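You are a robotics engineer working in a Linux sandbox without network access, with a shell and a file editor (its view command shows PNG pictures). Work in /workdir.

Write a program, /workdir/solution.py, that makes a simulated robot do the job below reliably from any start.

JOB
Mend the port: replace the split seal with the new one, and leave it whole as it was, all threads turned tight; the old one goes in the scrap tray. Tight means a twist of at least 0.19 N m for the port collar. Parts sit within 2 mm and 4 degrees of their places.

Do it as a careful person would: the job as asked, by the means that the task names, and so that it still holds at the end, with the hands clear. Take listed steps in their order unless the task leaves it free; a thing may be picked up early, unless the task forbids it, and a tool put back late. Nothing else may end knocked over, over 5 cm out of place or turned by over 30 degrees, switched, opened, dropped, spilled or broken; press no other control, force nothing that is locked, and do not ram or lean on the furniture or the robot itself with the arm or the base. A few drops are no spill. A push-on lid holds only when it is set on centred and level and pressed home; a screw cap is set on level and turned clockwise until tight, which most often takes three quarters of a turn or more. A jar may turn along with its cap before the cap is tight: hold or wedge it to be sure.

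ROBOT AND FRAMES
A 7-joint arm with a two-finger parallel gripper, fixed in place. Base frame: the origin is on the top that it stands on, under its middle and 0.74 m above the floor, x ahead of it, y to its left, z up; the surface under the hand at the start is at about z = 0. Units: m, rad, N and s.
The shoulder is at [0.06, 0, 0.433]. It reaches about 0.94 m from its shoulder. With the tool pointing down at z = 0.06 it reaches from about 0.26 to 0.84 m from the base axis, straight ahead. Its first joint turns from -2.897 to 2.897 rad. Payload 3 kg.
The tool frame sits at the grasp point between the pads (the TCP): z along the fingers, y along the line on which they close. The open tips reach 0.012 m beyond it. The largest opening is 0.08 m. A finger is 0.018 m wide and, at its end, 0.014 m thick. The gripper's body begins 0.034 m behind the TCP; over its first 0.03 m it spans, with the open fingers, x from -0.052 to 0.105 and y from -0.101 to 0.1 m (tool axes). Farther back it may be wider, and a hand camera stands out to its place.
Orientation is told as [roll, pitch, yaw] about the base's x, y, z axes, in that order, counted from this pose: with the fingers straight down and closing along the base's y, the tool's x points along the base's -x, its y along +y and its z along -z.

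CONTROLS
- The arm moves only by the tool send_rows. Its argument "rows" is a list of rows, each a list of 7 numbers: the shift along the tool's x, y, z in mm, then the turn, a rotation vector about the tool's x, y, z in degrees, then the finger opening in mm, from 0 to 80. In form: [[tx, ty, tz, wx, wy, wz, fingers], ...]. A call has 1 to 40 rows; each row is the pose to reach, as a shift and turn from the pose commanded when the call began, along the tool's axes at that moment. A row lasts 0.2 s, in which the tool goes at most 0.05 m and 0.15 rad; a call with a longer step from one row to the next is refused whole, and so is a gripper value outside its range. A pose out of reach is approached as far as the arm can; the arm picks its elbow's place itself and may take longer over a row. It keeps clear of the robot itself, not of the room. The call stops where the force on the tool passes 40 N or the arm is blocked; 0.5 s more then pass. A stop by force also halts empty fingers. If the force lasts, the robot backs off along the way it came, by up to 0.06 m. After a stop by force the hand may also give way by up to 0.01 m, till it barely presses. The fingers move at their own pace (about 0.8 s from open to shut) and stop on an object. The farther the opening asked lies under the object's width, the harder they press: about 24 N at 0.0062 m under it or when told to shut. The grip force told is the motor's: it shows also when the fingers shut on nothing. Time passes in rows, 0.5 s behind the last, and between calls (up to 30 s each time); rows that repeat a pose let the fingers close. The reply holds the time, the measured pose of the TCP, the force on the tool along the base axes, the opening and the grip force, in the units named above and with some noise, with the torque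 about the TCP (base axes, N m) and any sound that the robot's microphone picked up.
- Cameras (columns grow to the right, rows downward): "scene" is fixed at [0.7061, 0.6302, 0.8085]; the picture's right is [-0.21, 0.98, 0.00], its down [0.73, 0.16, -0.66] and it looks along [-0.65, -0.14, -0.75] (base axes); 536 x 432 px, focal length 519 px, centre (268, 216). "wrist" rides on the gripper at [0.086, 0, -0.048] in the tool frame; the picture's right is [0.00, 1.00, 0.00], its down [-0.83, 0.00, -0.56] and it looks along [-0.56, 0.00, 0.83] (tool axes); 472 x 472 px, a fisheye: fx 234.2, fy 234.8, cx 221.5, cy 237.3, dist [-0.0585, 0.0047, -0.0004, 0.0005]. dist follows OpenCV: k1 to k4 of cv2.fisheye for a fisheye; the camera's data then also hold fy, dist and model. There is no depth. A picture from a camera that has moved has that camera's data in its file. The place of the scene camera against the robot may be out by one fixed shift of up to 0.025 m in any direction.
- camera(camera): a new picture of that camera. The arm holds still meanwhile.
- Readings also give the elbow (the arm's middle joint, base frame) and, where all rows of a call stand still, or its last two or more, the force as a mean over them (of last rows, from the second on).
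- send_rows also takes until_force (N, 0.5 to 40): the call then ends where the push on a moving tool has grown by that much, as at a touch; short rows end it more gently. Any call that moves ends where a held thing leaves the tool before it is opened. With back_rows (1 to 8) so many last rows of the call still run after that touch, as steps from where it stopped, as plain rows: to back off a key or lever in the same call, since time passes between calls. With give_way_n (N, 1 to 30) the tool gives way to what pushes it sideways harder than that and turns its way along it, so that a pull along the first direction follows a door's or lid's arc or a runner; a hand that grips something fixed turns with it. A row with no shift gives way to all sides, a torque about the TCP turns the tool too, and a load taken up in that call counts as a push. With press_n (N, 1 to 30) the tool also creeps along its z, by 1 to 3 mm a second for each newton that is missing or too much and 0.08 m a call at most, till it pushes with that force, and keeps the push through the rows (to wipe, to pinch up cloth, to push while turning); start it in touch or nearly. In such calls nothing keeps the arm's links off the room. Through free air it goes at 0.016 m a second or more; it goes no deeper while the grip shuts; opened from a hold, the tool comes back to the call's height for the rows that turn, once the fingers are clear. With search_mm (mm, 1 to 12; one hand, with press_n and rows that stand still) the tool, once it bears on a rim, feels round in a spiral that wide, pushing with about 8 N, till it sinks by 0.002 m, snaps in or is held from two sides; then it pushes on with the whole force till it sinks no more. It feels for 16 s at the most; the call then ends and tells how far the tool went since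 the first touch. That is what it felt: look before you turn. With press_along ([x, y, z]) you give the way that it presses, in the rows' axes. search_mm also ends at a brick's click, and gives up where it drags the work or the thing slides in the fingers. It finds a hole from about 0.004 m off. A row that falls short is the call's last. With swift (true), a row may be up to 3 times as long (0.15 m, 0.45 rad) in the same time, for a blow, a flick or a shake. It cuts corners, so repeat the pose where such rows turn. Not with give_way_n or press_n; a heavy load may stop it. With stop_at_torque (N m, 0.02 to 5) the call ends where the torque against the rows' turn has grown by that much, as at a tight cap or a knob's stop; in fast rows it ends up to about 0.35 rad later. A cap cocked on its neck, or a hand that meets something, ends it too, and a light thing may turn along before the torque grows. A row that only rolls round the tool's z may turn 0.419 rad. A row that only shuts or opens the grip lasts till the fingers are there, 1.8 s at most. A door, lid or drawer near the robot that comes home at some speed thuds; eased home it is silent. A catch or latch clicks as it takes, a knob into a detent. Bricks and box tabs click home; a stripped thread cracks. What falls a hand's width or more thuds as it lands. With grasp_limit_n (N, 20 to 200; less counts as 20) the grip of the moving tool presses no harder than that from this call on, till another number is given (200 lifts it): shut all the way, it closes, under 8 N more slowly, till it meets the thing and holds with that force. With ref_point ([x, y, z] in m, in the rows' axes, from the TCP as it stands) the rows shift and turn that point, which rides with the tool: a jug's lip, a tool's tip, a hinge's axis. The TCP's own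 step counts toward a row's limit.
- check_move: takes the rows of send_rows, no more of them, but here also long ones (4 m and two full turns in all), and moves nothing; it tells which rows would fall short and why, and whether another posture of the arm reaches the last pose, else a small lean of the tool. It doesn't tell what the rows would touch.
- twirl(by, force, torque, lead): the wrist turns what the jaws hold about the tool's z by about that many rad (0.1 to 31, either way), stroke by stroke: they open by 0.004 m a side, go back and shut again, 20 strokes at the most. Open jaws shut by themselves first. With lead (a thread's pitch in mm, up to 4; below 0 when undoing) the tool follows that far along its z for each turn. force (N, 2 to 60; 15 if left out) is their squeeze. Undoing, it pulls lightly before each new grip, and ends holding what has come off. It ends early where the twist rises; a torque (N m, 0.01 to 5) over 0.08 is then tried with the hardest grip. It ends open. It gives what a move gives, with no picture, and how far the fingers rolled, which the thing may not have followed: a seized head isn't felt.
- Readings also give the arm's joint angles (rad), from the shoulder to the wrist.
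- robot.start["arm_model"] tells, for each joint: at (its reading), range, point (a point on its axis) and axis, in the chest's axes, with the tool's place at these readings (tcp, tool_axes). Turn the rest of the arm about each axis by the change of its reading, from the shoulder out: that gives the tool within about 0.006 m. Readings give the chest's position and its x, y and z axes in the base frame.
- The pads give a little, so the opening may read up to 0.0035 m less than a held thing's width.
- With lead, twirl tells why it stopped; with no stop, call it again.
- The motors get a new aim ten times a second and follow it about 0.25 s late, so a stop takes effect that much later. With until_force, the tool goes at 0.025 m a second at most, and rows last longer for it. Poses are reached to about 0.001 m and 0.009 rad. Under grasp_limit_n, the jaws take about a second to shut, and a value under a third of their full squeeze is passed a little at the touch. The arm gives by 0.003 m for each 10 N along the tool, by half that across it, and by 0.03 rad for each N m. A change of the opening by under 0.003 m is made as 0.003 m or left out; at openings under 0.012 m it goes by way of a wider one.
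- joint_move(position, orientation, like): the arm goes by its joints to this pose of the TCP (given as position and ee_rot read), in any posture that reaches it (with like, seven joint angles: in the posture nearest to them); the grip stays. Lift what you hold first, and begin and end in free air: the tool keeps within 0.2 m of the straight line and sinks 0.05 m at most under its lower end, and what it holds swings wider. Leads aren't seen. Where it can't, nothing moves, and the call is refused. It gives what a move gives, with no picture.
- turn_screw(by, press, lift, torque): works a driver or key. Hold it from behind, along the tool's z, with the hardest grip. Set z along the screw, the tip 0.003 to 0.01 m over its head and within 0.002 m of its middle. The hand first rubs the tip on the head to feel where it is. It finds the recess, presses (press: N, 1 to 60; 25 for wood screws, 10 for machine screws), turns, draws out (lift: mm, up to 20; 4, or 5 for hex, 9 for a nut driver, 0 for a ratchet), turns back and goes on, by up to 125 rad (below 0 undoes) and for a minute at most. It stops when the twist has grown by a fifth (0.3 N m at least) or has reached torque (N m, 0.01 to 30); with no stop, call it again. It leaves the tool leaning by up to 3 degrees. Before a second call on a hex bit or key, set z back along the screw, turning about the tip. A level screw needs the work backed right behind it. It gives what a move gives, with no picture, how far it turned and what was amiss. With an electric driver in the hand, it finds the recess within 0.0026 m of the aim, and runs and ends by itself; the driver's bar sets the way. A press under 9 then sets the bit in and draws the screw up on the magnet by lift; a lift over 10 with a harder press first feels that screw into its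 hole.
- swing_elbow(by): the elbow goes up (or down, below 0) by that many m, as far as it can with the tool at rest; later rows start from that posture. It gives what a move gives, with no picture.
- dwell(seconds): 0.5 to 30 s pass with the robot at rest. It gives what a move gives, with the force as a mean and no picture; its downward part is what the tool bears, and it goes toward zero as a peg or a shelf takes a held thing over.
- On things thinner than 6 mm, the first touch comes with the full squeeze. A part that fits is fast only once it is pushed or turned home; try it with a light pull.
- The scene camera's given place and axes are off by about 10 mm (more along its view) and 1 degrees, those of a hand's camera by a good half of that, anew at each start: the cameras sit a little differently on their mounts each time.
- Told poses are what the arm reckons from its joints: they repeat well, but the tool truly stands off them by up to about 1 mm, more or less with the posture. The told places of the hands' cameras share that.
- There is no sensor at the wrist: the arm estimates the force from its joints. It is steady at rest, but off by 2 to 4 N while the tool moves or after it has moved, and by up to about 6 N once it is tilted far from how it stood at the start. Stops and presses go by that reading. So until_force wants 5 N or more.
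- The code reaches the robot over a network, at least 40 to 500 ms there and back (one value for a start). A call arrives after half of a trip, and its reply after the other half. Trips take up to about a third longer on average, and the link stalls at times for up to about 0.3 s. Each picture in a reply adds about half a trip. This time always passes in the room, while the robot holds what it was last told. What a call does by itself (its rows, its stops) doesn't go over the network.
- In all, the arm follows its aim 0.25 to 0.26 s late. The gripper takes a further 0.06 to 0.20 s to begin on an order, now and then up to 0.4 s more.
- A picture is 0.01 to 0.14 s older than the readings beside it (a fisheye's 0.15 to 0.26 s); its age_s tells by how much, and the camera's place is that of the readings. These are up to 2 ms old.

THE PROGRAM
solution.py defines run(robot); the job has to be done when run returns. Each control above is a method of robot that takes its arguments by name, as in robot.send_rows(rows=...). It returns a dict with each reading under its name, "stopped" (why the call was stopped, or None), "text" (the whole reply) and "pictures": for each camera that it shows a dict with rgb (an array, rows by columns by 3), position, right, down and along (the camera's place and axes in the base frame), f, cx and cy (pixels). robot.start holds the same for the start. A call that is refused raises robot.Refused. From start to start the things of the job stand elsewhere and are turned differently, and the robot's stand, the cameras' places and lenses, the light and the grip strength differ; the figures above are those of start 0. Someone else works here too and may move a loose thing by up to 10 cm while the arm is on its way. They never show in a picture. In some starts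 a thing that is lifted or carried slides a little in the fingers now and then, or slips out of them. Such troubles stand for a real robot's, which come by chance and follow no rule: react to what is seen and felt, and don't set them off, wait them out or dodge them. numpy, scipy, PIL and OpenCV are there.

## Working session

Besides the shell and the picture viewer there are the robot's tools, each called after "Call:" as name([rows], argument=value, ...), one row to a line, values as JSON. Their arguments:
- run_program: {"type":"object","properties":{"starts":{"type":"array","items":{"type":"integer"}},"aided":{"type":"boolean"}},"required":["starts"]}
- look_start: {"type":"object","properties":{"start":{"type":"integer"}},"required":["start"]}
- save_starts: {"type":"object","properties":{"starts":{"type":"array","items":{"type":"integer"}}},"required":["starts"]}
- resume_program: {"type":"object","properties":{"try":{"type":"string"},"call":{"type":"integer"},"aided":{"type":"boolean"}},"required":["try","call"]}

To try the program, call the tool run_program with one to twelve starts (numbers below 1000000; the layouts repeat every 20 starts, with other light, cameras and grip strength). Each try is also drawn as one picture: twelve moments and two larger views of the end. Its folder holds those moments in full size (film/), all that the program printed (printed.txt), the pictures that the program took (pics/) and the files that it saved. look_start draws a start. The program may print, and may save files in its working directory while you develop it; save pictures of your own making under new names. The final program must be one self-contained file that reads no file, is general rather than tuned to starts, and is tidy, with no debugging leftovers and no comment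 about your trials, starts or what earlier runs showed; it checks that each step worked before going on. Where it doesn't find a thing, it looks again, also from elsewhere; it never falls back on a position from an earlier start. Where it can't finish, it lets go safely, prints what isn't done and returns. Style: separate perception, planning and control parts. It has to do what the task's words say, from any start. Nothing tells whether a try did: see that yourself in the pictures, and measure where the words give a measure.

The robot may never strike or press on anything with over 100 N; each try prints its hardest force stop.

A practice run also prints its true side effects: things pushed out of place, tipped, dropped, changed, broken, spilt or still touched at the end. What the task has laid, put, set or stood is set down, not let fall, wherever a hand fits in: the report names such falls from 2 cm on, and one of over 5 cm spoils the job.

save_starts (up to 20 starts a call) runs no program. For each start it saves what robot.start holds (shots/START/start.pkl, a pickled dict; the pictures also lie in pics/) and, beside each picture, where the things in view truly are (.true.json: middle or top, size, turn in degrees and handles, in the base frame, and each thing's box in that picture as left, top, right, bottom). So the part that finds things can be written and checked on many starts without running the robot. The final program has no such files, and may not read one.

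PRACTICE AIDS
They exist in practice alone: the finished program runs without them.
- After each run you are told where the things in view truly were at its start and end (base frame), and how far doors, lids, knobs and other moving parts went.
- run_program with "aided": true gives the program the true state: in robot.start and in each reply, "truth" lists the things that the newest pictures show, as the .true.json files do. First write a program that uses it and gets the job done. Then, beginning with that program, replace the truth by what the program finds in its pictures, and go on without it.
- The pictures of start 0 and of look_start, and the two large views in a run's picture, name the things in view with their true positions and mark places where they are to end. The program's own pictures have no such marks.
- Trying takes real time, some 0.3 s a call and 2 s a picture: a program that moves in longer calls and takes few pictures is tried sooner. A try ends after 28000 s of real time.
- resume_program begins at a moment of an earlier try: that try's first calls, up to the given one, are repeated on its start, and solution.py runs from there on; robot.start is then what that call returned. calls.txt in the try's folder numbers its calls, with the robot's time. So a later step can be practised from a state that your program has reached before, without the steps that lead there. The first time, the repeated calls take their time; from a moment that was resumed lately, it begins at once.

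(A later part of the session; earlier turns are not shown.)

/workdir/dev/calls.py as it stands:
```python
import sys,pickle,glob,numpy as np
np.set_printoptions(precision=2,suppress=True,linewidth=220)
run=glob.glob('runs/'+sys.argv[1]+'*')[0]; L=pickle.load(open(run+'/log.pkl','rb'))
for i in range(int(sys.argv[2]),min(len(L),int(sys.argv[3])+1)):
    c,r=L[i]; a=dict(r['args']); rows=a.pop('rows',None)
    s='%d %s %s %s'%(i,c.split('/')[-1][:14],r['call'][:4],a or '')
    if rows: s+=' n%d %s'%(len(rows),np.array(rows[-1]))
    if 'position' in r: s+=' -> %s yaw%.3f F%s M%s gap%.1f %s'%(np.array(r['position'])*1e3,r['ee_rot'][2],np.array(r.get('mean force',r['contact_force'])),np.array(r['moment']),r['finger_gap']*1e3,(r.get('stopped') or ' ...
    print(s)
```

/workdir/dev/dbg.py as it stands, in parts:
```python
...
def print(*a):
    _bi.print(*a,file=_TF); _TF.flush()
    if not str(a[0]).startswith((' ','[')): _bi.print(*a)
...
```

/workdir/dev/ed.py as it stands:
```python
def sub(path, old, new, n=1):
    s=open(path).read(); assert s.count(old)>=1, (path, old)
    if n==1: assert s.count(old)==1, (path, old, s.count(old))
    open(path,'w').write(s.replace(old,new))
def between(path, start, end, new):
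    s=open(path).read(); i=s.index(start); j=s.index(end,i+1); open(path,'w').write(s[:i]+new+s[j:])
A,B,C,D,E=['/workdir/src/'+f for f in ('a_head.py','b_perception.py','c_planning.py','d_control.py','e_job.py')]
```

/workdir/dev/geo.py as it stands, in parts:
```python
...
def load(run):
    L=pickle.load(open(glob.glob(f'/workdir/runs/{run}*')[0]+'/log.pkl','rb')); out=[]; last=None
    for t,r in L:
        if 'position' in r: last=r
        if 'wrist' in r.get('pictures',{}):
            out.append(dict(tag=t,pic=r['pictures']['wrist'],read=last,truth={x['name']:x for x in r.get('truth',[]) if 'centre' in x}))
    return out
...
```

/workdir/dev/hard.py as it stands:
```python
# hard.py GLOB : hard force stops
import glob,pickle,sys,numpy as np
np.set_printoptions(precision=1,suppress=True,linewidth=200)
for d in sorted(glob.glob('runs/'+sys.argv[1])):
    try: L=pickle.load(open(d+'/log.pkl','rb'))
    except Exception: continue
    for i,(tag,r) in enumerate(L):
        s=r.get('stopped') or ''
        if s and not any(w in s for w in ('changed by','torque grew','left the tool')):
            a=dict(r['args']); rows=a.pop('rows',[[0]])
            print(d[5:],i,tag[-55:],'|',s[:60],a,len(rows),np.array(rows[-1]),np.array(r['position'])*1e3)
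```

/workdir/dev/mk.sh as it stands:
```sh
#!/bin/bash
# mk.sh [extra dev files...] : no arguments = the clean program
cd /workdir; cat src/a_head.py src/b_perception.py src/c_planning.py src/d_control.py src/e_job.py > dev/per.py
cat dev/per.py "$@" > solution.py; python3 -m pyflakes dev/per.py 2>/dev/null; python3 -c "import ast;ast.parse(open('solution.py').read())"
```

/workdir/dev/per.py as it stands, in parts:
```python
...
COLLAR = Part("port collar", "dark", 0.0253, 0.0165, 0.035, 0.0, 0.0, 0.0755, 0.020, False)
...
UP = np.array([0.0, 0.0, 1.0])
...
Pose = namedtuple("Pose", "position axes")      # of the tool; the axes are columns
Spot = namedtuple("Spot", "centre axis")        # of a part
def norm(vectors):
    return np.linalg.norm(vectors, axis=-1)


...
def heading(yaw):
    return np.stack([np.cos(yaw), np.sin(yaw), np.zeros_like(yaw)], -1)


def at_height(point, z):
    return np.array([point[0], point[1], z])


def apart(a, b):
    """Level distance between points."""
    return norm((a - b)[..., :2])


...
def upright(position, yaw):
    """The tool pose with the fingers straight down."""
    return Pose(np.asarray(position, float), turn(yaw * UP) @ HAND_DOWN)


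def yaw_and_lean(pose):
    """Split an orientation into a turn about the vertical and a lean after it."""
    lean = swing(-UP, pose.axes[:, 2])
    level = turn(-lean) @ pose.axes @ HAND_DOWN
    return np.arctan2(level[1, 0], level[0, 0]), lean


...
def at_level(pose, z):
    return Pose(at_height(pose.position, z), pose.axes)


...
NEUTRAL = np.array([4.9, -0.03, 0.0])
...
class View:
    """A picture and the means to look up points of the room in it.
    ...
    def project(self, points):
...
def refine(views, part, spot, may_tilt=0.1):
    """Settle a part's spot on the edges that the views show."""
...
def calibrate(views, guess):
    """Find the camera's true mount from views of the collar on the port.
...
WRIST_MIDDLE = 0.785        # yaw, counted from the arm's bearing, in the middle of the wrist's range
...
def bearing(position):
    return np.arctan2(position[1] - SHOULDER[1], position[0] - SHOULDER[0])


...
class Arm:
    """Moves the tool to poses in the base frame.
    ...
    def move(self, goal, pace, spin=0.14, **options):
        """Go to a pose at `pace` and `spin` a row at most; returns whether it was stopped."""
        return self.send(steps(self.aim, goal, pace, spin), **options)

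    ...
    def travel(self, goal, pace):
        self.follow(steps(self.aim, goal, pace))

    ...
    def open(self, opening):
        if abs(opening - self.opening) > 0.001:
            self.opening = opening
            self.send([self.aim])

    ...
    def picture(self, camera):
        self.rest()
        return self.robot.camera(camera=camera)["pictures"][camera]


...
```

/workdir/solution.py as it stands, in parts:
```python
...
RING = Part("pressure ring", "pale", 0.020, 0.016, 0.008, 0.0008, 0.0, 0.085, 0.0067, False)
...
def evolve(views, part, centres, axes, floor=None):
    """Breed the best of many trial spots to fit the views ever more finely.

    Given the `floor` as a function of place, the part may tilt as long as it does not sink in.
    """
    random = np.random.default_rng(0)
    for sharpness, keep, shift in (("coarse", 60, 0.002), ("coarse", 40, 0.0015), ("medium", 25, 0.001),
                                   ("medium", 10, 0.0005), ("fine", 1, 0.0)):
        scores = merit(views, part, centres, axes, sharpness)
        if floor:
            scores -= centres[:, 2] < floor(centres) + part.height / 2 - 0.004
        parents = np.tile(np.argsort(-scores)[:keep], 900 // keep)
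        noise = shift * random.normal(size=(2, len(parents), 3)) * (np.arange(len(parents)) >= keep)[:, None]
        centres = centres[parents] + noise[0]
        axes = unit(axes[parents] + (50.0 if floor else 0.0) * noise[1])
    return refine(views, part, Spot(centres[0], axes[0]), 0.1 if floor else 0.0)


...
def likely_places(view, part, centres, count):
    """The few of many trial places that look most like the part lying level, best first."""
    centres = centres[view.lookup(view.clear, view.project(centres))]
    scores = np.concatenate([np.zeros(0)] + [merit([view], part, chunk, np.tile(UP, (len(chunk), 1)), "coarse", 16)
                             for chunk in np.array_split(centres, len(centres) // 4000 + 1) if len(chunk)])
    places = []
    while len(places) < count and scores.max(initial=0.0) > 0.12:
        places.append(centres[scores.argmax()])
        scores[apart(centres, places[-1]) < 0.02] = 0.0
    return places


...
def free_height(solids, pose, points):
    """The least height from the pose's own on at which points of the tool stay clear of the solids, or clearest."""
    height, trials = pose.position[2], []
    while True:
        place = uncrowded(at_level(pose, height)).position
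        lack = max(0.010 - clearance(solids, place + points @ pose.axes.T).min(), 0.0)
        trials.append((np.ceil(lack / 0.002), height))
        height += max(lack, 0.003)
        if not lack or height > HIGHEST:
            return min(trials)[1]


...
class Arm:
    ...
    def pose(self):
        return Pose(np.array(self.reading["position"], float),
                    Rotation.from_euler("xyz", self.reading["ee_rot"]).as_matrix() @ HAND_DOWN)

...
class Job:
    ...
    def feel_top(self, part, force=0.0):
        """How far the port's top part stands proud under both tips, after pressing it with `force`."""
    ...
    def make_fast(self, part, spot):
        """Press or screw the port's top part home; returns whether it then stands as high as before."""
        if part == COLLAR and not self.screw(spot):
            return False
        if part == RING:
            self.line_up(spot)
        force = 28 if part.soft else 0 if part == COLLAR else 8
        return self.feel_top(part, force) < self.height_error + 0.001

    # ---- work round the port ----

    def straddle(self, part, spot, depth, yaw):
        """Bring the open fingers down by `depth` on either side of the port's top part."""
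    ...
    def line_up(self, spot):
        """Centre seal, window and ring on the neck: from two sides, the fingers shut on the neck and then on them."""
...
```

View /workdir/dev/v.png

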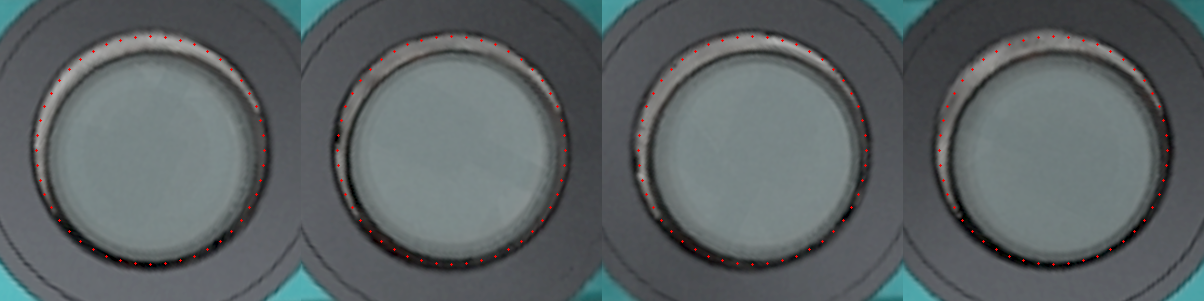

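```bash
cd /workdir && cat > dev/rect0.py <<'E'
import pickle,glob,numpy as np,cv2,sys,json
sys.path.insert(0,'dev'); import per; from per import *
np.set_printoptions(precision=2,suppress=True,linewidth=200)
M=pickle.load(open('runs/053_start206/meas.pkl','rb'))
views=[View(p,M['mount'],NEUTRAL,Pose(*t),o) for p,t,o in M['views']]
mount,c,miss=calibrate(views,at_height(M['port'],COLLAR.seat))
first=[]
for f in sorted(glob.glob('runs/052_start206/pics/*_wrist.png'),key=lambda f:int(f.split('/')[-1].split('_')[0]))[:16]:
    j=json.load(open(f[:-4]+'.json')); p={k:(np.array(v) if isinstance(v,list) else v) for k,v in j.items()}; p['rgb']=cv2.imread(f)[:,:,::-1]
    if apart(p['position'],c)<0.01 and p['position'][2]<0.21: first.append(View(p,mount)); print(f,p['position'])
def polar(v):
    c1=refine([v],COLLAR,Spot(c,UP),0.0).spot.centre
    a=np.linspace(0,2*np.pi,300); r=np.arange(0.010,0.019,0.00005)
    z=v.project(at_height(c1,0.089)+r[:,None,None]*heading(a)[None])
    im=cv2.remap(v.picture['rgb'][:,:,::-1].copy(),z.real.astype(np.float32),z.imag.astype(np.float32),cv2.INTER_CUBIC)
    im=(255*(im/255)**0.6).astype(np.uint8)
    for k in range(1,9): im[k*20,::10]=(0,0,255) if k!=6 else (0,255,255); im[k*20,1::10]=im[k*20,0]
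    return im
cv2.imwrite('dev/v.png',np.vstack([np.hstack([polar(v) for v in (first*4)[:4]]),np.hstack([polar(v) for v in views])]))
E
python dev/rect0.py
```

```text
runs/052_start206/pics/025_wrist.png [0.52 0.24 0.2 ]
runs/052_start206/pics/037_wrist.png [0.52 0.24 0.2 ]
runs/052_start206/pics/050_wrist.png [0.52 0.24 0.2 ]
runs/052_start206/pics/098_wrist.png [0.52 0.24 0.18]
```

View /workdir/dev/v.png

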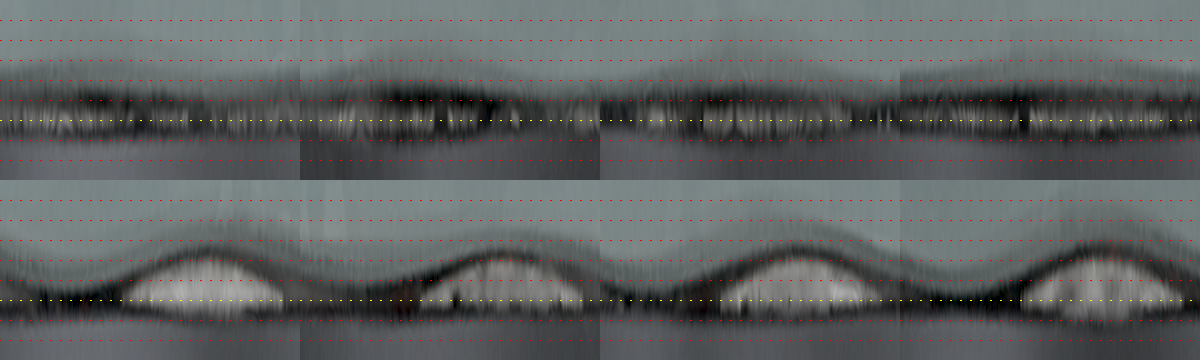

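```bash
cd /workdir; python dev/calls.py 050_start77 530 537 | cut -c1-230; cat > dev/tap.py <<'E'


def run(robot):
    arm=Arm(robot); random=np.random.default_rng(1); home=arm.aim; arm.opening=0.026
    yaw0=yaw_and_lean(home)[0]; mid=bearing(home.position)+WRIST_MIDDLE
    hard={0.002:[],0.001:[]}
    for k in range(70):
        for pace in hard:
            above=upright(at_height(home.position,0.1013+0.008+random.uniform(0,0.002))+np.r_[random.normal(size=2)*0.0004,0],yaw0+random.uniform(-0.3,0.3))
            arm.travel(above,0.005)
            arm.move(at_level(above,0.0953),pace,until_force=5)
            s=arm.reading['stopped'] or ''
            if 'limit' in s: hard[pace].append(k); print(pace,k,arm.reading['text'][:200].replace('\n',' '))
            arm.travel(above,0.005)
    print(hard)
E
dev/mk.sh dev/tap.py
```

```text
530 feel_top:press swin {'by': 0.3} -> [163.4 572.6 117. ] yaw2.351 F[ 0.3 -0.4 -1.2] M[ 0.15  0.   -0.31] gap26.0 
531 feel_top:press swin {'by': 0.3} -> [163.5 572.6 117. ] yaw2.351 F[ 0.3 -0.5 -1.1] M[ 0.16 -0.01 -0.31] gap26.0 
532 feel_top:press swin {'by': 0.3} -> [163.4 572.6 117. ] yaw2.351 F[ 0.3 -0.4 -1.1] M[ 0.15 -0.01 -0.32] gap26.0 
533 feel_top:press swin {'by': 0.3} -> [163.5 572.6 117. ] yaw2.351 F[ 0.3 -0.4 -1.1] M[ 0.14 -0.02 -0.32] gap26.0 
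534 feel send {'until_force': 5} n11 [-0.02  0.   21.88 -0.   -0.   -0.   26.  ] -> [162.9 572.5 101.3] yaw2.351 F[ 1.8 -0.8 -0.6] M[ 0.1   0.15 -0.26] gap26.0 stopped in row 10: the
535 feel_top:press send {'until_force': 8} n40 [ 0.  -0.  23.5  0.   0.  -0.  26. ] -> [163.2 573.2 101. ] yaw2.351 F[ 1.6 -0.2  0.5] M[-0.07  0.15 -0.23] gap26.0 stopped in row 7: the 
536 feel_top:press send  n4 [  0.53   0.07 -16.18   0.     0.05  -0.04  26.  ] -> [164.1 572.6 117.3] yaw2.351 F[ 0.4  0.  -0.3] M[ 0.05  0.06 -0.21] gap26.0 
537 find:port coll swin {'by': 0.3} -> [164.  572.5 117.1] yaw2.351 F[ 0.4  0.  -0.3] M[ 0.05  0.06 -0.19] gap26.0 
```

Call:
resume_program(try="050_start77", call=533, aided=true)

```text
start 77: the program ran to its end; ended at 1460 s after 420 calls; force stops 0; side effects: none; picture: runs/054_start77/film.png
truly, at the start (base frame, m): new seal middle [0.083, 0.39, 0.012], turned 71.0 degrees; port window middle [0.163, 0.573, 0.076], turned 45.0 degrees; silver pressure ring middle [0.163, 0.573, 0.085], turned 45.0 degrees; port collar middle [0.163, 0.573, 0.076], turned 45.0 degrees; scrap tray top [0.322, 0.697, 0.012], turned 45.0 degrees; teal dive housing middle [0.163, 0.573, 0.039], turned 45.0 degrees; housing repair board middle [0.159, 0.576, 0.008], turned 45.0 degrees; scrap tray middle [0.322, 0.697, 0.019], turned 45.0 degrees; housing port leaflet middle [0.001, 0.785, 0.133], turned 47.0 degrees
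truly, at the end (base frame, m): new seal middle [0.163, 0.573, 0.068], turned -139.0 degrees; port window middle [0.163, 0.574, 0.076], turned -151.0 degrees; silver pressure ring middle [0.163, 0.575, 0.085], turned -78.0 degrees; port collar middle [0.075, 0.485, 0.026], turned 153.0 degrees; split seal middle [0.321, 0.697, 0.016], turned -144.0 degrees; scrap tray top [0.322, 0.697, 0.012], turned 45.0 degrees; teal dive housing middle [0.163, 0.573, 0.039], turned 45.0 degrees; housing repair board middle [0.159, 0.576, 0.008], turned 45.0 degrees; scrap tray middle [0.322, 0.697, 0.019], turned 45.0 degrees; housing port leaflet middle [0.001, 0.785, 0.133], turned 47.0 degrees
{0.002: [], 0.001: []}
```

```bash
cd /workdir; cat > dev/stage.py <<'E'
# stage.py GLOB : rounded offsets (outward, sideways) of ring and window from the housing at stages of the rebuild
import sys,glob,pickle,numpy as np
np.set_printoptions(precision=2,suppress=True,linewidth=200,sign=' ',floatmode='fixed')
S={}; drift=[]
for d in sorted(glob.glob('runs/'+sys.argv[1])):
    try: L=pickle.load(open(d+'/log.pkl','rb'))
    except Exception: continue
    st={}; T={}
    for i,(tag,r) in enumerate(L):
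        T={t['name']:np.array(t['centre'])*1e3 for t in r.get('truth',[]) if 'centre' in t}
        if not all(n in T for n in('teal dive housing','silver pressure ring','port window')): continue
        h=T['teal dive housing']; o=(h[:2]-(60,0))/np.linalg.norm(h[:2]-(60,0)); A=np.array([o,(-o[1],o[0])])
        v=np.r_[A@(T['silver pressure ring']-h)[:2],A@(T['port window']-h)[:2]]
        if abs(v).max()>5: continue
        if 'fit:pressure ring/find' in tag: st['1 placed']=v
        if 'line_up' in tag: st['2 lined up']=v
        if tag.endswith('feel_top:pressure ring/feel'): st['3 touched']=v
        if tag.endswith('feel_top:pressure ring'):
            st['4 pressed']=v
            if r['args'].get('until_force')==8: drift.append(A@(np.array(r['position'])-L[i-1][1]['position'])[:2]*1e3)
        if 'fit:port collar/find' in tag: st['5 collar on']=v
        if 'make_fast:port collar' in tag: st['6 tight']=v
    for k,v in st.items(): S.setdefault(k,[]).append(v)
for k in sorted(S):
    a=np.array(S[k]); print(k.ljust(12),len(a),'ring mean',a.mean(0)[:2],'rms %.2f'%np.sqrt((a[:,:2]**2).sum(1).mean()),' window mean',a.mean(0)[2:],'rms %.2f'%np.sqrt((a[:,2:]**2).sum(1).mean()))
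if drift: print('press drift',np.mean(drift,0),np.std(drift,0))
E
python dev/stage.py '05[01]*'
```

```text
1 placed     24 ring mean [ 0.63  0.11] rms 1.29  window mean [ 0.48  0.05] rms 1.00
2 lined up   24 ring mean [ 0.19 -0.11] rms 0.68  window mean [ 0.21  0.00] rms 0.68
3 touched    24 ring mean [ 0.46 -0.04] rms 0.82  window mean [ 0.21  0.00] rms 0.68
4 pressed    24 ring mean [ 0.78  0.06] rms 1.06  window mean [ 0.25 -0.00] rms 0.71
5 collar on  24 ring mean [ 0.31  0.06] rms 0.89  window mean [ 0.27 -0.05] rms 0.79
6 tight      24 ring mean [ 0.47 -0.12] rms 1.21  window mean [ 0.34 -0.02] rms 0.96
press drift [ 0.02 -0.06] [ 0.34  0.23]
```

```bash
cd /workdir && grep -h "make_fast pressure ring" runs/046_*/trace.txt runs/05[01]_*/trace.txt | awk '{print $7}' | sort | uniq -c; grep -h "make_fast port window" runs/046_*/trace.txt runs/05[01]_*/trace.txt | awk '{print $7}' | sort | uniq -c; python - <<'E'
import glob,pickle,numpy as np
from collections import Counter
C=Counter()
for d in sorted(glob.glob('runs/05[01]_*')):
    L=pickle.load(open(d+'/log.pkl','rb')); last=None; prev=''
    for tag,r in L:
        for t in r.get('truth',[]):
            if t['name']=='silver pressure ring' and 'centre' in t: last=t
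        if 'line_up' in tag and 'line_up' not in prev: C[(last['centre'][2],last['tilt'])]+=1
        prev=tag
print(C)
E
```

```text
     34 True
     34 True
Counter({(0.085, 0): 23, (0.085, 180): 1})
```

```bash
cd /workdir && cp -r src dev/src_v4 && PYTHONPATH=dev python - <<'E'
from ed import *
sub(E,'''        if part == RING:
            self.line_up(spot)
        force = 28 if part.soft else 0 if part == COLLAR else 8
        return self.feel_top(part, force) < self.height_error + 0.001
''','''        force = 28 if part.soft else 0 if part == COLLAR else 8
        home = self.feel_top(part, force) < self.height_error + 0.001
        if home and part == RING:
            self.line_up(spot)
        return home
''')
sub(B,'many trial spots','many candidate spots')
sub(B,'many trial places','many candidate places')
sub(C,'height, trials = pose.position[2], []','height, tried = pose.position[2], []')
sub(C,'trials.append(','tried.append(')
sub(C,'min(trials)[1]','min(tried)[1]')
E
dev/mk.sh; grep -n -i "trial" solution.py; diff <(cat dev/src_v4/[a-e]_*.py) solution.py | head -40
```

```text
370c370
<     """Breed the best of many trial spots to fit the views ever more finely.
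---
>     """Breed the best of many candidate spots to fit the views ever more finely.
416c416
<     """The few of many trial places that look most like the part lying level, best first."""
---
>     """The few of many candidate places that look most like the part lying level, best first."""
950c950
<     height, trials = pose.position[2], []
---
>     height, tried = pose.position[2], []
954c954
<         trials.append((np.ceil(lack / 0.002), height))
---
>         tried.append((np.ceil(lack / 0.002), height))
957c957
<             return min(trials)[1]
---
>             return min(tried)[1]
1610,1611d1609
<         if part == RING:
<             self.line_up(spot)
1613c1611,1614
<         return self.feel_top(part, force) < self.height_error + 0.001
---
>         home = self.feel_top(part, force) < self.height_error + 0.001
>         if home and part == RING:
>             self.line_up(spot)
>         return home
```

Call:
run_program(starts=[212,213,214,215,216,217,218,219,220,221,222,223], aided=false)

```text
start 212: the program ran to its end; ended at 749 s after 533 calls; force stops 0; side effects: none; picture: runs/055_start212/film.png
truly, at the start (base frame, m): new seal middle [0.306, 0.223, 0.012], turned 78.0 degrees; port window middle [0.52, 0.19, 0.076], turned 0.0 degrees; port collar middle [0.52, 0.19, 0.076], turned 0.0 degrees; scrap tray top [0.72, 0.165, 0.012], turned 0.0 degrees; housing port leaflet middle [0.576, 0.444, 0.133], turned -2.0 degrees; teal dive housing middle [0.52, 0.19, 0.039], turned 0.0 degrees; housing repair board middle [0.52, 0.195, 0.008], turned 0.0 degrees
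truly, at the end (base frame, m): port window middle [0.521, 0.189, 0.076], turned 178.0 degrees; silver pressure ring middle [0.521, 0.189, 0.085], turned -150.0 degrees; port collar middle [0.52, 0.19, 0.076], turned -86.0 degrees; split seal middle [0.719, 0.164, 0.016], turned 135.0 degrees; scrap tray top [0.72, 0.165, 0.012], turned 0.0 degrees; scrap tray middle [0.72, 0.165, 0.019], turned 0.0 degrees; teal dive housing middle [0.52, 0.19, 0.039], turned -1.0 degrees; housing repair board middle [0.52, 0.195, 0.008], turned 0.0 degrees; housing port leaflet middle [0.576, 0.444, 0.133], turned -2.0 degrees
The port is mended.

start 213: the program ran to its end; ended at 953 s after 668 calls; force stops 0; side effects: none; picture: runs/055_start213/film.png
truly, at the start (base frame, m): new seal middle [0.328, 0.164, 0.012], turned -7.0 degrees; port window middle [0.42, 0.24, 0.076], turned 0.0 degrees; silver pressure ring middle [0.42, 0.24, 0.085], turned 0.0 degrees; port collar middle [0.42, 0.24, 0.076], turned 0.0 degrees; scrap tray top [0.62, 0.215, 0.012], turned 0.0 degrees; teal dive housing middle [0.42, 0.24, 0.039], turned 0.0 degrees; housing repair board middle [0.42, 0.245, 0.008], turned 0.0 degrees; scrap tray middle [0.62, 0.215, 0.019], turned 0.0 degrees; housing port leaflet middle [0.403, 0.507, 0.133], turned -2.0 degrees
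truly, at the end (base frame, m): port window middle [0.421, 0.241, 0.076], turned -173.0 degrees; silver pressure ring middle [0.42, 0.241, 0.085], turned -151.0 degrees; port collar middle [0.42, 0.24, 0.076], turned -103.0 degrees; split seal middle [0.62, 0.215, 0.016], turned 130.0 degrees; scrap tray top [0.62, 0.215, 0.012], turned 0.0 degrees; teal dive housing middle [0.42, 0.24, 0.039], turned -1.0 degrees; scrap tray middle [0.62, 0.215, 0.019], turned 0.0 degrees; housing repair board middle [0.42, 0.245, 0.008], turned 0.0 degrees; housing port leaflet middle [0.403, 0.507, 0.133], turned -2.0 degrees
Trying again: the part slipped out of the fingers.
The port is mended.

start 214: the program ran to its end; ended at 954 s after 652 calls; force stops 0; side effects: none; picture: runs/055_start214/film.png
truly, at the start (base frame, m): new seal middle [0.302, 0.179, 0.012], turned 61.0 degrees; port window middle [0.52, 0.29, 0.076], turned 0.0 degrees; silver pressure ring middle [0.52, 0.29, 0.085], turned 0.0 degrees; port collar middle [0.52, 0.29, 0.076], turned 0.0 degrees; scrap tray top [0.72, 0.265, 0.012], turned 0.0 degrees; teal dive housing middle [0.52, 0.29, 0.039], turned 0.0 degrees; housing repair board middle [0.52, 0.295, 0.008], turned 0.0 degrees; scrap tray middle [0.72, 0.265, 0.019], turned 0.0 degrees
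truly, at the end (base frame, m): port window middle [0.521, 0.291, 0.076], turned 179.0 degrees; silver pressure ring middle [0.52, 0.291, 0.085], turned 14.0 degrees; port collar middle [0.52, 0.29, 0.076], turned -100.0 degrees; split seal middle [0.72, 0.265, 0.016], turned 135.0 degrees; scrap tray top [0.72, 0.265, 0.012], turned 0.0 degrees; scrap tray middle [0.72, 0.265, 0.019], turned 0.0 degrees; teal dive housing middle [0.52, 0.29, 0.039], turned -1.0 degrees; housing repair board middle [0.52, 0.295, 0.008], turned 0.0 degrees; housing port leaflet middle [0.586, 0.537, 0.133], turned 0.0 degrees
Trying again: the pressure ring has slid in the fingers.
The port is mended.

start 215: the program ran to its end; ended at 876 s after 682 calls; force stops 0; side effects: none; picture: runs/055_start215/film.png
truly, at the start (base frame, m): new seal middle [0.283, 0.154, 0.012], turned 156.0 degrees; port window middle [0.52, 0.19, 0.076], turned 0.0 degrees; silver pressure ring middle [0.52, 0.19, 0.085], turned 0.0 degrees; port collar middle [0.52, 0.19, 0.076], turned 0.0 degrees; scrap tray top [0.72, 0.165, 0.012], turned 0.0 degrees; housing port leaflet middle [0.502, 0.456, 0.133], turned 4.0 degrees; teal dive housing middle [0.52, 0.19, 0.039], turned 0.0 degrees; housing repair board middle [0.52, 0.195, 0.008], turned 0.0 degrees; scrap tray middle [0.72, 0.165, 0.019], turned 0.0 degrees
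truly, at the end (base frame, m): port window middle [0.52, 0.19, 0.076], turned -165.0 degrees; silver pressure ring middle [0.52, 0.19, 0.085], turned -152.0 degrees; port collar middle [0.52, 0.19, 0.076], turned -92.0 degrees; split seal middle [0.72, 0.165, 0.016], turned 135.0 degrees; scrap tray top [0.72, 0.165, 0.012], turned 0.0 degrees; scrap tray middle [0.72, 0.165, 0.019], turned 0.0 degrees; teal dive housing middle [0.52, 0.19, 0.039], turned -1.0 degrees; housing repair board middle [0.52, 0.195, 0.008], turned 0.0 degrees; housing port leaflet middle [0.502, 0.456, 0.133], turned 4.0 degrees
The port is mended.

start 216: the program ran to its end; ended at 823 s after 575 calls; force stops 0; side effects: none; picture: runs/055_start216/film.png
truly, at the start (base frame, m): new seal middle [0.295, -0.361, 0.012], turned -108.0 degrees; port window middle [0.29, -0.52, 0.076], turned -90.0 degrees; silver pressure ring middle [0.29, -0.52, 0.085], turned -90.0 degrees; port collar middle [0.29, -0.52, 0.076], turned -90.0 degrees; scrap tray top [0.265, -0.72, 0.012], turned -90.0 degrees; teal dive housing middle [0.29, -0.52, 0.039], turned -90.0 degrees; housing repair board middle [0.295, -0.52, 0.008], turned -90.0 degrees; housing port leaflet middle [0.574, -0.553, 0.133], turned -90.0 degrees
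truly, at the end (base frame, m): port window middle [0.291, -0.519, 0.076], turned 97.0 degrees; silver pressure ring middle [0.291, -0.519, 0.085], turned 89.0 degrees; port collar middle [0.29, -0.52, 0.076], turned -167.0 degrees; split seal middle [0.266, -0.721, 0.016], turned 40.0 degrees; scrap tray top [0.265, -0.72, 0.012], turned -90.0 degrees; scrap tray middle [0.265, -0.72, 0.019], turned -90.0 degrees; teal dive housing middle [0.29, -0.52, 0.039], turned -91.0 degrees; housing repair board middle [0.295, -0.52, 0.008], turned -90.0 degrees; housing port leaflet middle [0.574, -0.553, 0.133], turned -90.0 degrees
The port is mended.

start 217: the program ran to its end; ended at 224 s after 157 calls; force stops 0; side effects: none; picture: runs/055_start217/film.png
truly, at the start (base frame, m): new seal middle [0.083, 0.39, 0.012], turned 71.0 degrees; port window middle [0.163, 0.573, 0.076], turned 45.0 degrees; silver pressure ring middle [0.163, 0.573, 0.085], turned 45.0 degrees; port collar middle [0.163, 0.573, 0.076], turned 45.0 degrees; scrap tray top [0.322, 0.697, 0.012], turned 45.0 degrees
truly, at the end (base frame, m): new seal middle [0.083, 0.39, 0.012], turned 71.0 degrees; port window middle [0.163, 0.573, 0.076], turned 45.0 degrees; silver pressure ring middle [0.163, 0.573, 0.085], turned 45.0 degrees; port collar middle [0.163, 0.573, 0.076], turned 45.0 degrees; scrap tray top [0.322, 0.697, 0.012], turned 45.0 degrees
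Trying again: a pose was out of reach.
Trying again: a pose was out of reach.
Trying again: a pose was out of reach.
Trying again: a pose was out of reach.
Trying again: a pose was out of reach.
Trying again: a pose was out of reach.
Trying again: a pose was out of reach.
Trying again: a pose was out of reach.
Trying again: a pose was out of reach.
Trying again: a pose was out of reach.
Trying again: a pose was out of reach.
Trying again: a pose was out of reach.
Giving up: a step failed again and again.
Not done: take the port apart; put the split seal in the scrap tray; fit the new seal, the window and the pressure ring; screw the collar on tight.

start 218: the program ran to its end; ended at 776 s after 543 calls; force stops 1, the hardest at 64 N; side effects: none; picture: runs/055_start218/film.png
truly, at the start (base frame, m): new seal middle [0.058, 0.349, 0.012], turned -165.0 degrees; port window middle [0.127, 0.467, 0.076], turned 45.0 degrees; silver pressure ring middle [0.127, 0.467, 0.085], turned 45.0 degrees; port collar middle [0.127, 0.467, 0.076], turned 45.0 degrees; scrap tray top [0.286, 0.59, 0.012], turned 45.0 degrees; scrap tray middle [0.286, 0.59, 0.019], turned 45.0 degrees; teal dive housing middle [0.127, 0.467, 0.039], turned 45.0 degrees
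truly, at the end (base frame, m): port window middle [0.129, 0.467, 0.076], turned -91.0 degrees; silver pressure ring middle [0.128, 0.466, 0.085], turned -27.0 degrees; port collar middle [0.128, 0.467, 0.076], turned 15.0 degrees; split seal middle [0.287, 0.591, 0.016], turned 45.0 degrees; scrap tray top [0.286, 0.591, 0.012], turned 45.0 degrees; scrap tray middle [0.286, 0.591, 0.019], turned 45.0 degrees; teal dive housing middle [0.128, 0.467, 0.039], turned 44.0 degrees; housing repair board middle [0.124, 0.47, 0.008], turned 45.0 degrees; housing port leaflet middle [-0.03, 0.676, 0.133], turned 48.0 degrees
The port is mended.

start 219: the program ran to its end; ended at 923 s after 667 calls; force stops 0; side effects: none; picture: runs/055_start219/film.png
truly, at the start (base frame, m): new seal middle [0.28, 0.229, 0.012], turned -4.0 degrees; port window middle [0.42, 0.24, 0.076], turned 0.0 degrees; silver pressure ring middle [0.42, 0.24, 0.085], turned 0.0 degrees; port collar middle [0.42, 0.24, 0.076], turned 0.0 degrees; scrap tray top [0.375, 0.132, 0.012], turned -178.0 degrees; housing port leaflet middle [0.397, 0.512, 0.133], turned -4.0 degrees
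truly, at the end (base frame, m): new seal middle [0.42, 0.24, 0.068], turned 175.0 degrees; port window middle [0.42, 0.239, 0.076], turned -166.0 degrees; silver pressure ring middle [0.42, 0.239, 0.085], turned -62.0 degrees; port collar middle [0.42, 0.24, 0.076], turned -28.0 degrees; split seal middle [0.375, 0.132, 0.016], turned -29.0 degrees; scrap tray top [0.375, 0.132, 0.012], turned -178.0 degrees; teal dive housing middle [0.42, 0.24, 0.039], turned -1.0 degrees; scrap tray middle [0.375, 0.132, 0.019], turned -178.0 degrees; housing repair board middle [0.42, 0.245, 0.008], turned 0.0 degrees; housing port leaflet middle [0.397, 0.512, 0.133], turned -4.0 degrees
The port is mended.

start 220: the program ran to its end; ended at 806 s after 593 calls; force stops 0; side effects: none; picture: runs/055_start220/film.png
truly, at the start (base frame, m): new seal middle [0.069, 0.367, 0.012], turned -168.0 degrees; port window middle [0.163, 0.573, 0.076], turned 45.0 degrees; port collar middle [0.163, 0.573, 0.076], turned 45.0 degrees; scrap tray top [0.214, 0.469, 0.012], turned 157.0 degrees; scrap tray middle [0.214, 0.469, 0.019], turned 157.0 degrees
truly, at the end (base frame, m): new seal middle [0.162, 0.573, 0.068], turned -20.0 degrees; port window middle [0.162, 0.574, 0.076], turned -175.0 degrees; silver pressure ring middle [0.161, 0.574, 0.085], turned -151.0 degrees; port collar middle [0.162, 0.573, 0.076], turned 17.0 degrees; split seal middle [0.215, 0.47, 0.016], turned 48.0 degrees; scrap tray top [0.214, 0.469, 0.012], turned 157.0 degrees; teal dive housing middle [0.162, 0.573, 0.039], turned 44.0 degrees; scrap tray middle [0.214, 0.469, 0.019], turned 157.0 degrees; housing repair board middle [0.159, 0.576, 0.008], turned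 45.0 degrees; housing port leaflet middle [0.002, 0.816, 0.133], turned 46.0 degrees
The port is mended.

start 221: the program ran to its end; ended at 860 s after 599 calls; force stops 0; side effects: none; picture: runs/055_start221/film.png
truly, at the start (base frame, m): new seal middle [0.365, 0.251, 0.012], turned -165.0 degrees; port window middle [0.52, 0.19, 0.076], turned 0.0 degrees; silver pressure ring middle [0.52, 0.19, 0.085], turned 0.0 degrees; port collar middle [0.52, 0.19, 0.076], turned 0.0 degrees; scrap tray top [0.72, 0.165, 0.012], turned 0.0 degrees; teal dive housing middle [0.52, 0.19, 0.039], turned 0.0 degrees; housing repair board middle [0.52, 0.195, 0.008], turned 0.0 degrees; scrap tray middle [0.72, 0.165, 0.019], turned 0.0 degrees
truly, at the end (base frame, m): port window middle [0.521, 0.19, 0.076], turned 180.0 degrees; silver pressure ring middle [0.52, 0.189, 0.085], turned -167.0 degrees; port collar middle [0.52, 0.19, 0.076], turned -91.0 degrees; split seal middle [0.719, 0.165, 0.016], turned 135.0 degrees; scrap tray top [0.72, 0.165, 0.012], turned 0.0 degrees; scrap tray middle [0.72, 0.165, 0.019], turned 0.0 degrees; teal dive housing middle [0.52, 0.19, 0.039], turned -1.0 degrees; housing repair board middle [0.52, 0.195, 0.008], turned 0.0 degrees; housing port leaflet middle [0.605, 0.473, 0.133], turned 2.0 degrees
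The port is mended.

start 222: the program ran to its end; ended at 838 s after 550 calls; force stops 0; side effects: none; picture: runs/055_start222/film.png
truly, at the start (base frame, m): new seal middle [0.377, 0.199, 0.004], turned 25.0 degrees; port window middle [0.403, -0.007, 0.076], turned -135.0 degrees; silver pressure ring middle [0.403, -0.007, 0.085], turned -135.0 degrees; port collar middle [0.403, -0.007, 0.076], turned -135.0 degrees; scrap tray top [0.244, -0.131, 0.012], turned -135.0 degrees; teal dive housing middle [0.403, -0.007, 0.039], turned -135.0 degrees; housing repair board middle [0.407, -0.011, 0.008], turned -135.0 degrees; housing port leaflet middle [0.591, -0.195, 0.133], turned -133.0 degrees
truly, at the end (base frame, m): new seal middle [0.404, -0.007, 0.068], turned 143.0 degrees; port window middle [0.404, -0.008, 0.076], turned 29.0 degrees; silver pressure ring middle [0.404, -0.008, 0.085], turned 74.0 degrees; port collar middle [0.403, -0.007, 0.076], turned -173.0 degrees; split seal middle [0.256, -0.131, 0.016], turned -63.0 degrees; scrap tray top [0.244, -0.131, 0.012], turned -135.0 degrees; scrap tray middle [0.244, -0.131, 0.019], turned -135.0 degrees; teal dive housing middle [0.403, -0.007, 0.039], turned -136.0 degrees; housing repair board middle [0.407, -0.011, 0.008], turned -135.0 degrees; housing port leaflet middle [0.591, -0.195, 0.133], turned -133.0 degrees
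The port is mended.

start 223: the program ran to its end; ended at 801 s after 591 calls; force stops 0; side effects: none; picture: runs/055_start223/film.png
truly, at the start (base frame, m): new seal middle [0.291, 0.237, 0.012], turned 168.0 degrees; port window middle [0.52, 0.19, 0.076], turned 0.0 degrees; silver pressure ring middle [0.52, 0.19, 0.085], turned 0.0 degrees; port collar middle [0.52, 0.19, 0.076], turned 0.0 degrees; scrap tray top [0.72, 0.165, 0.012], turned 0.0 degrees; teal dive housing middle [0.52, 0.19, 0.039], turned 0.0 degrees; housing repair board middle [0.52, 0.195, 0.008], turned 0.0 degrees; scrap tray middle [0.72, 0.165, 0.019], turned 0.0 degrees; housing port leaflet middle [0.458, 0.461, 0.133], turned -2.0 degrees
truly, at the end (base frame, m): port window middle [0.52, 0.19, 0.076], turned -180.0 degrees; silver pressure ring middle [0.519, 0.191, 0.085], turned -151.0 degrees; port collar middle [0.52, 0.19, 0.076], turned -93.0 degrees; split seal middle [0.72, 0.165, 0.016], turned 130.0 degrees; scrap tray top [0.72, 0.165, 0.012], turned 0.0 degrees; scrap tray middle [0.72, 0.165, 0.019], turned 0.0 degrees; teal dive housing middle [0.52, 0.19, 0.039], turned -1.0 degrees; housing repair board middle [0.52, 0.195, 0.008], turned 0.0 degrees; housing port leaflet middle [0.458, 0.461, 0.133], turned -2.0 degrees
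The port is mended.
```

View /workdir/runs/055_start217/film.png

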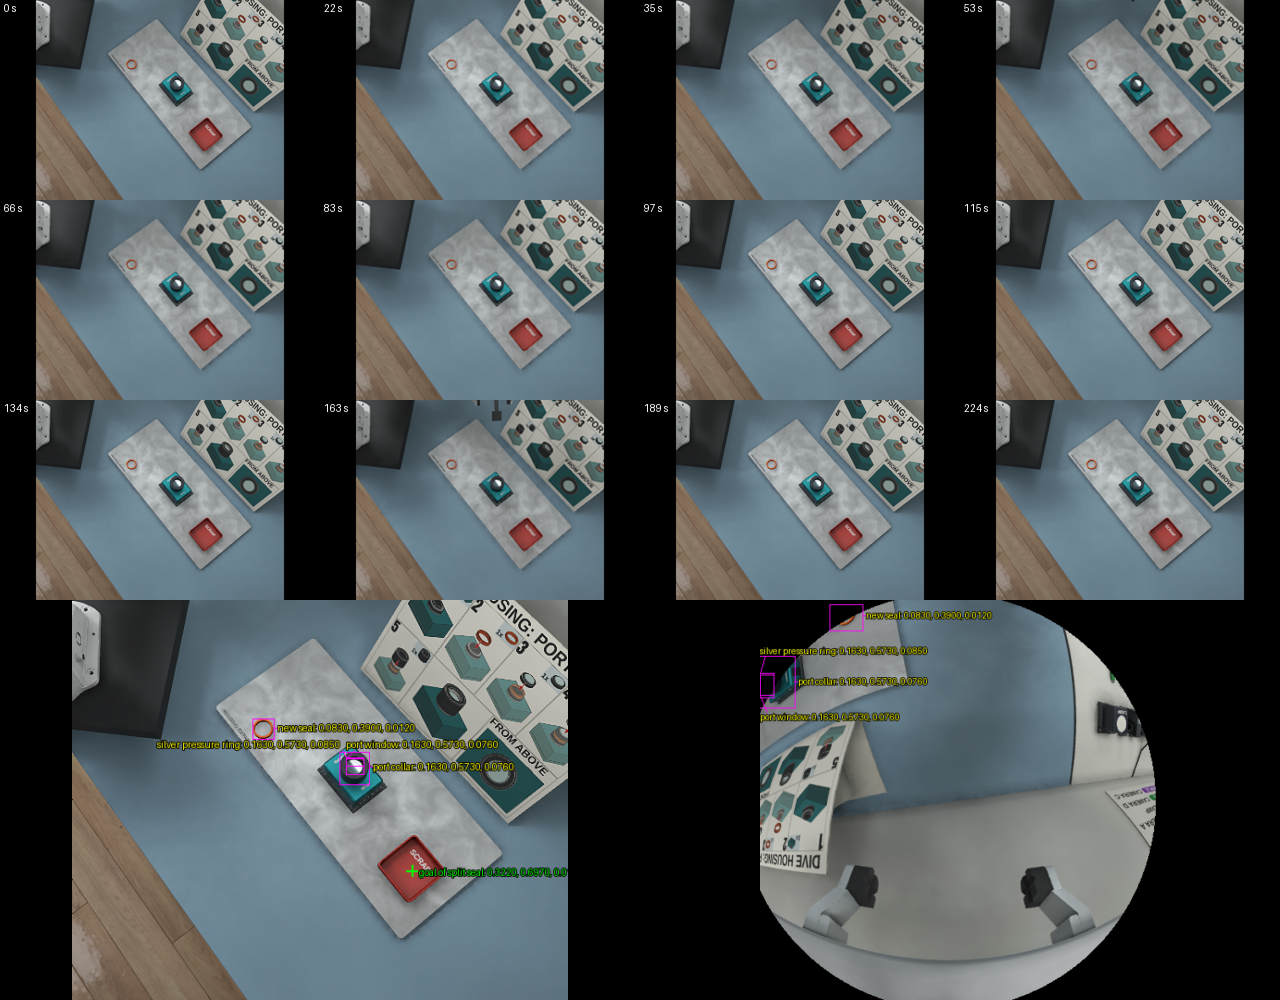

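```bash
cd /workdir; dev/mk.sh dev/dbg.py; cat dev/joints.py
```

```text
import pickle,sys,numpy as np
from scipy.spatial.transform import Rotation as R
np.set_printoptions(precision=2,suppress=True,linewidth=200)
L=pickle.load(open(f'/workdir/runs/{sys.argv[1]}/log.pkl','rb'))
HD=np.diag([-1.,1,-1])
for i in range(int(sys.argv[2]),int(sys.argv[3])):
    c,r=L[i]
    if 'position' not in r: continue
    A=R.from_euler('xyz',r['ee_rot']).as_matrix()@HD
    p=np.array(r['position']); o=p-[.06,0,0]; o[2]=0; o/=np.linalg.norm(o); s=np.cross([0,0,1],o)
    extra=[l for l in r['text'].split('\n') if not l.split(':')[0] in r and 'joints allow' not in l]
    print(i,r['call'][:4],len(r['args'].get('rows',[])),(p*1e3).round(),'z.out %.2f z.side %.2f'%(A[:,2]@o,A[:,2]@s),'q',np.array(r['joint angles']),'F',np.array(r['contact_force']),' '.join(extra)[:160])
```

Call:
run_program(starts=[217,218,204], aided=true)

```text
start 217: the program ran to its end; ended at 225 s after 156 calls; force stops 0; side effects: none; picture: runs/056_start217/film.png
truly, at the start (base frame, m): new seal middle [0.083, 0.39, 0.012], turned 71.0 degrees; port window middle [0.163, 0.573, 0.076], turned 45.0 degrees; silver pressure ring middle [0.163, 0.573, 0.085], turned 45.0 degrees; port collar middle [0.163, 0.573, 0.076], turned 45.0 degrees; scrap tray top [0.322, 0.697, 0.012], turned 45.0 degrees
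truly, at the end (base frame, m): new seal middle [0.083, 0.39, 0.012], turned 71.0 degrees; port window middle [0.163, 0.573, 0.076], turned 45.0 degrees; silver pressure ring middle [0.163, 0.573, 0.085], turned 45.0 degrees; port collar middle [0.163, 0.573, 0.076], turned 45.0 degrees; scrap tray top [0.322, 0.697, 0.012], turned 45.0 degrees; housing port leaflet middle [0.001, 0.785, 0.133], turned 47.0 degrees
Trying again: a pose was out of reach.
Trying again: a pose was out of reach.
Trying again: a pose was out of reach.
Trying again: a pose was out of reach.
Trying again: a pose was out of reach.
Trying again: a pose was out of reach.
Trying again: a pose was out of reach.
Trying again: a pose was out of reach.
Trying again: a pose was out of reach.
Trying again: a pose was out of reach.
Trying again: a pose was out of reach.
Trying again: a pose was out of reach.
too many setbacks
setbacks 12

start 218: the program ran to its end; ended at 830 s after 592 calls; force stops 0; side effects: none; picture: runs/056_start218/film.png
truly, at the start (base frame, m): new seal middle [0.058, 0.349, 0.012], turned -165.0 degrees; port window middle [0.127, 0.467, 0.076], turned 45.0 degrees; silver pressure ring middle [0.127, 0.467, 0.085], turned 45.0 degrees; port collar middle [0.127, 0.467, 0.076], turned 45.0 degrees; scrap tray top [0.286, 0.59, 0.012], turned 45.0 degrees; scrap tray middle [0.286, 0.59, 0.019], turned 45.0 degrees; teal dive housing middle [0.127, 0.467, 0.039], turned 45.0 degrees
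truly, at the end (base frame, m): port window middle [0.128, 0.467, 0.076], turned -102.0 degrees; silver pressure ring middle [0.129, 0.466, 0.085], turned -31.0 degrees; port collar middle [0.127, 0.467, 0.076], turned 17.0 degrees; split seal middle [0.288, 0.591, 0.016], turned 47.0 degrees; scrap tray top [0.286, 0.591, 0.012], turned 45.0 degrees; scrap tray middle [0.286, 0.591, 0.019], turned 45.0 degrees; teal dive housing middle [0.127, 0.467, 0.039], turned 44.0 degrees; housing repair board middle [0.124, 0.47, 0.008], turned 45.0 degrees; housing port leaflet middle [-0.03, 0.676, 0.133], turned 48.0 degrees
The port is mended.
setbacks 0

start 204: the program ran to its end; ended at 946 s after 651 calls; force stops 0; side effects: none; picture: runs/056_start204/film.png
truly, at the start (base frame, m): new seal middle [0.397, 0.166, 0.012], turned 123.0 degrees; port window middle [0.52, 0.19, 0.076], turned 0.0 degrees; silver pressure ring middle [0.52, 0.19, 0.085], turned 0.0 degrees; port collar middle [0.52, 0.19, 0.076], turned 0.0 degrees; scrap tray top [0.72, 0.165, 0.012], turned 0.0 degrees; housing port leaflet middle [0.523, 0.451, 0.133], turned -1.0 degrees; teal dive housing middle [0.52, 0.19, 0.039], turned 0.0 degrees
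truly, at the end (base frame, m): port window middle [0.52, 0.19, 0.076], turned -13.0 degrees; silver pressure ring middle [0.52, 0.19, 0.085], turned -73.0 degrees; port collar middle [0.52, 0.19, 0.076], turned -37.0 degrees; split seal middle [0.719, 0.164, 0.016], turned 15.0 degrees; scrap tray top [0.72, 0.165, 0.012], turned 0.0 degrees; scrap tray middle [0.72, 0.165, 0.019], turned 0.0 degrees; teal dive housing middle [0.52, 0.19, 0.039], turned -1.0 degrees; housing repair board middle [0.52, 0.195, 0.008], turned 0.0 degrees; housing port leaflet middle [0.523, 0.451, 0.133], turned -1.0 degrees
Trying again: the part slipped out of the fingers.
Trying again: the part slipped out of the fingers.
The port is mended.
setbacks 2
```

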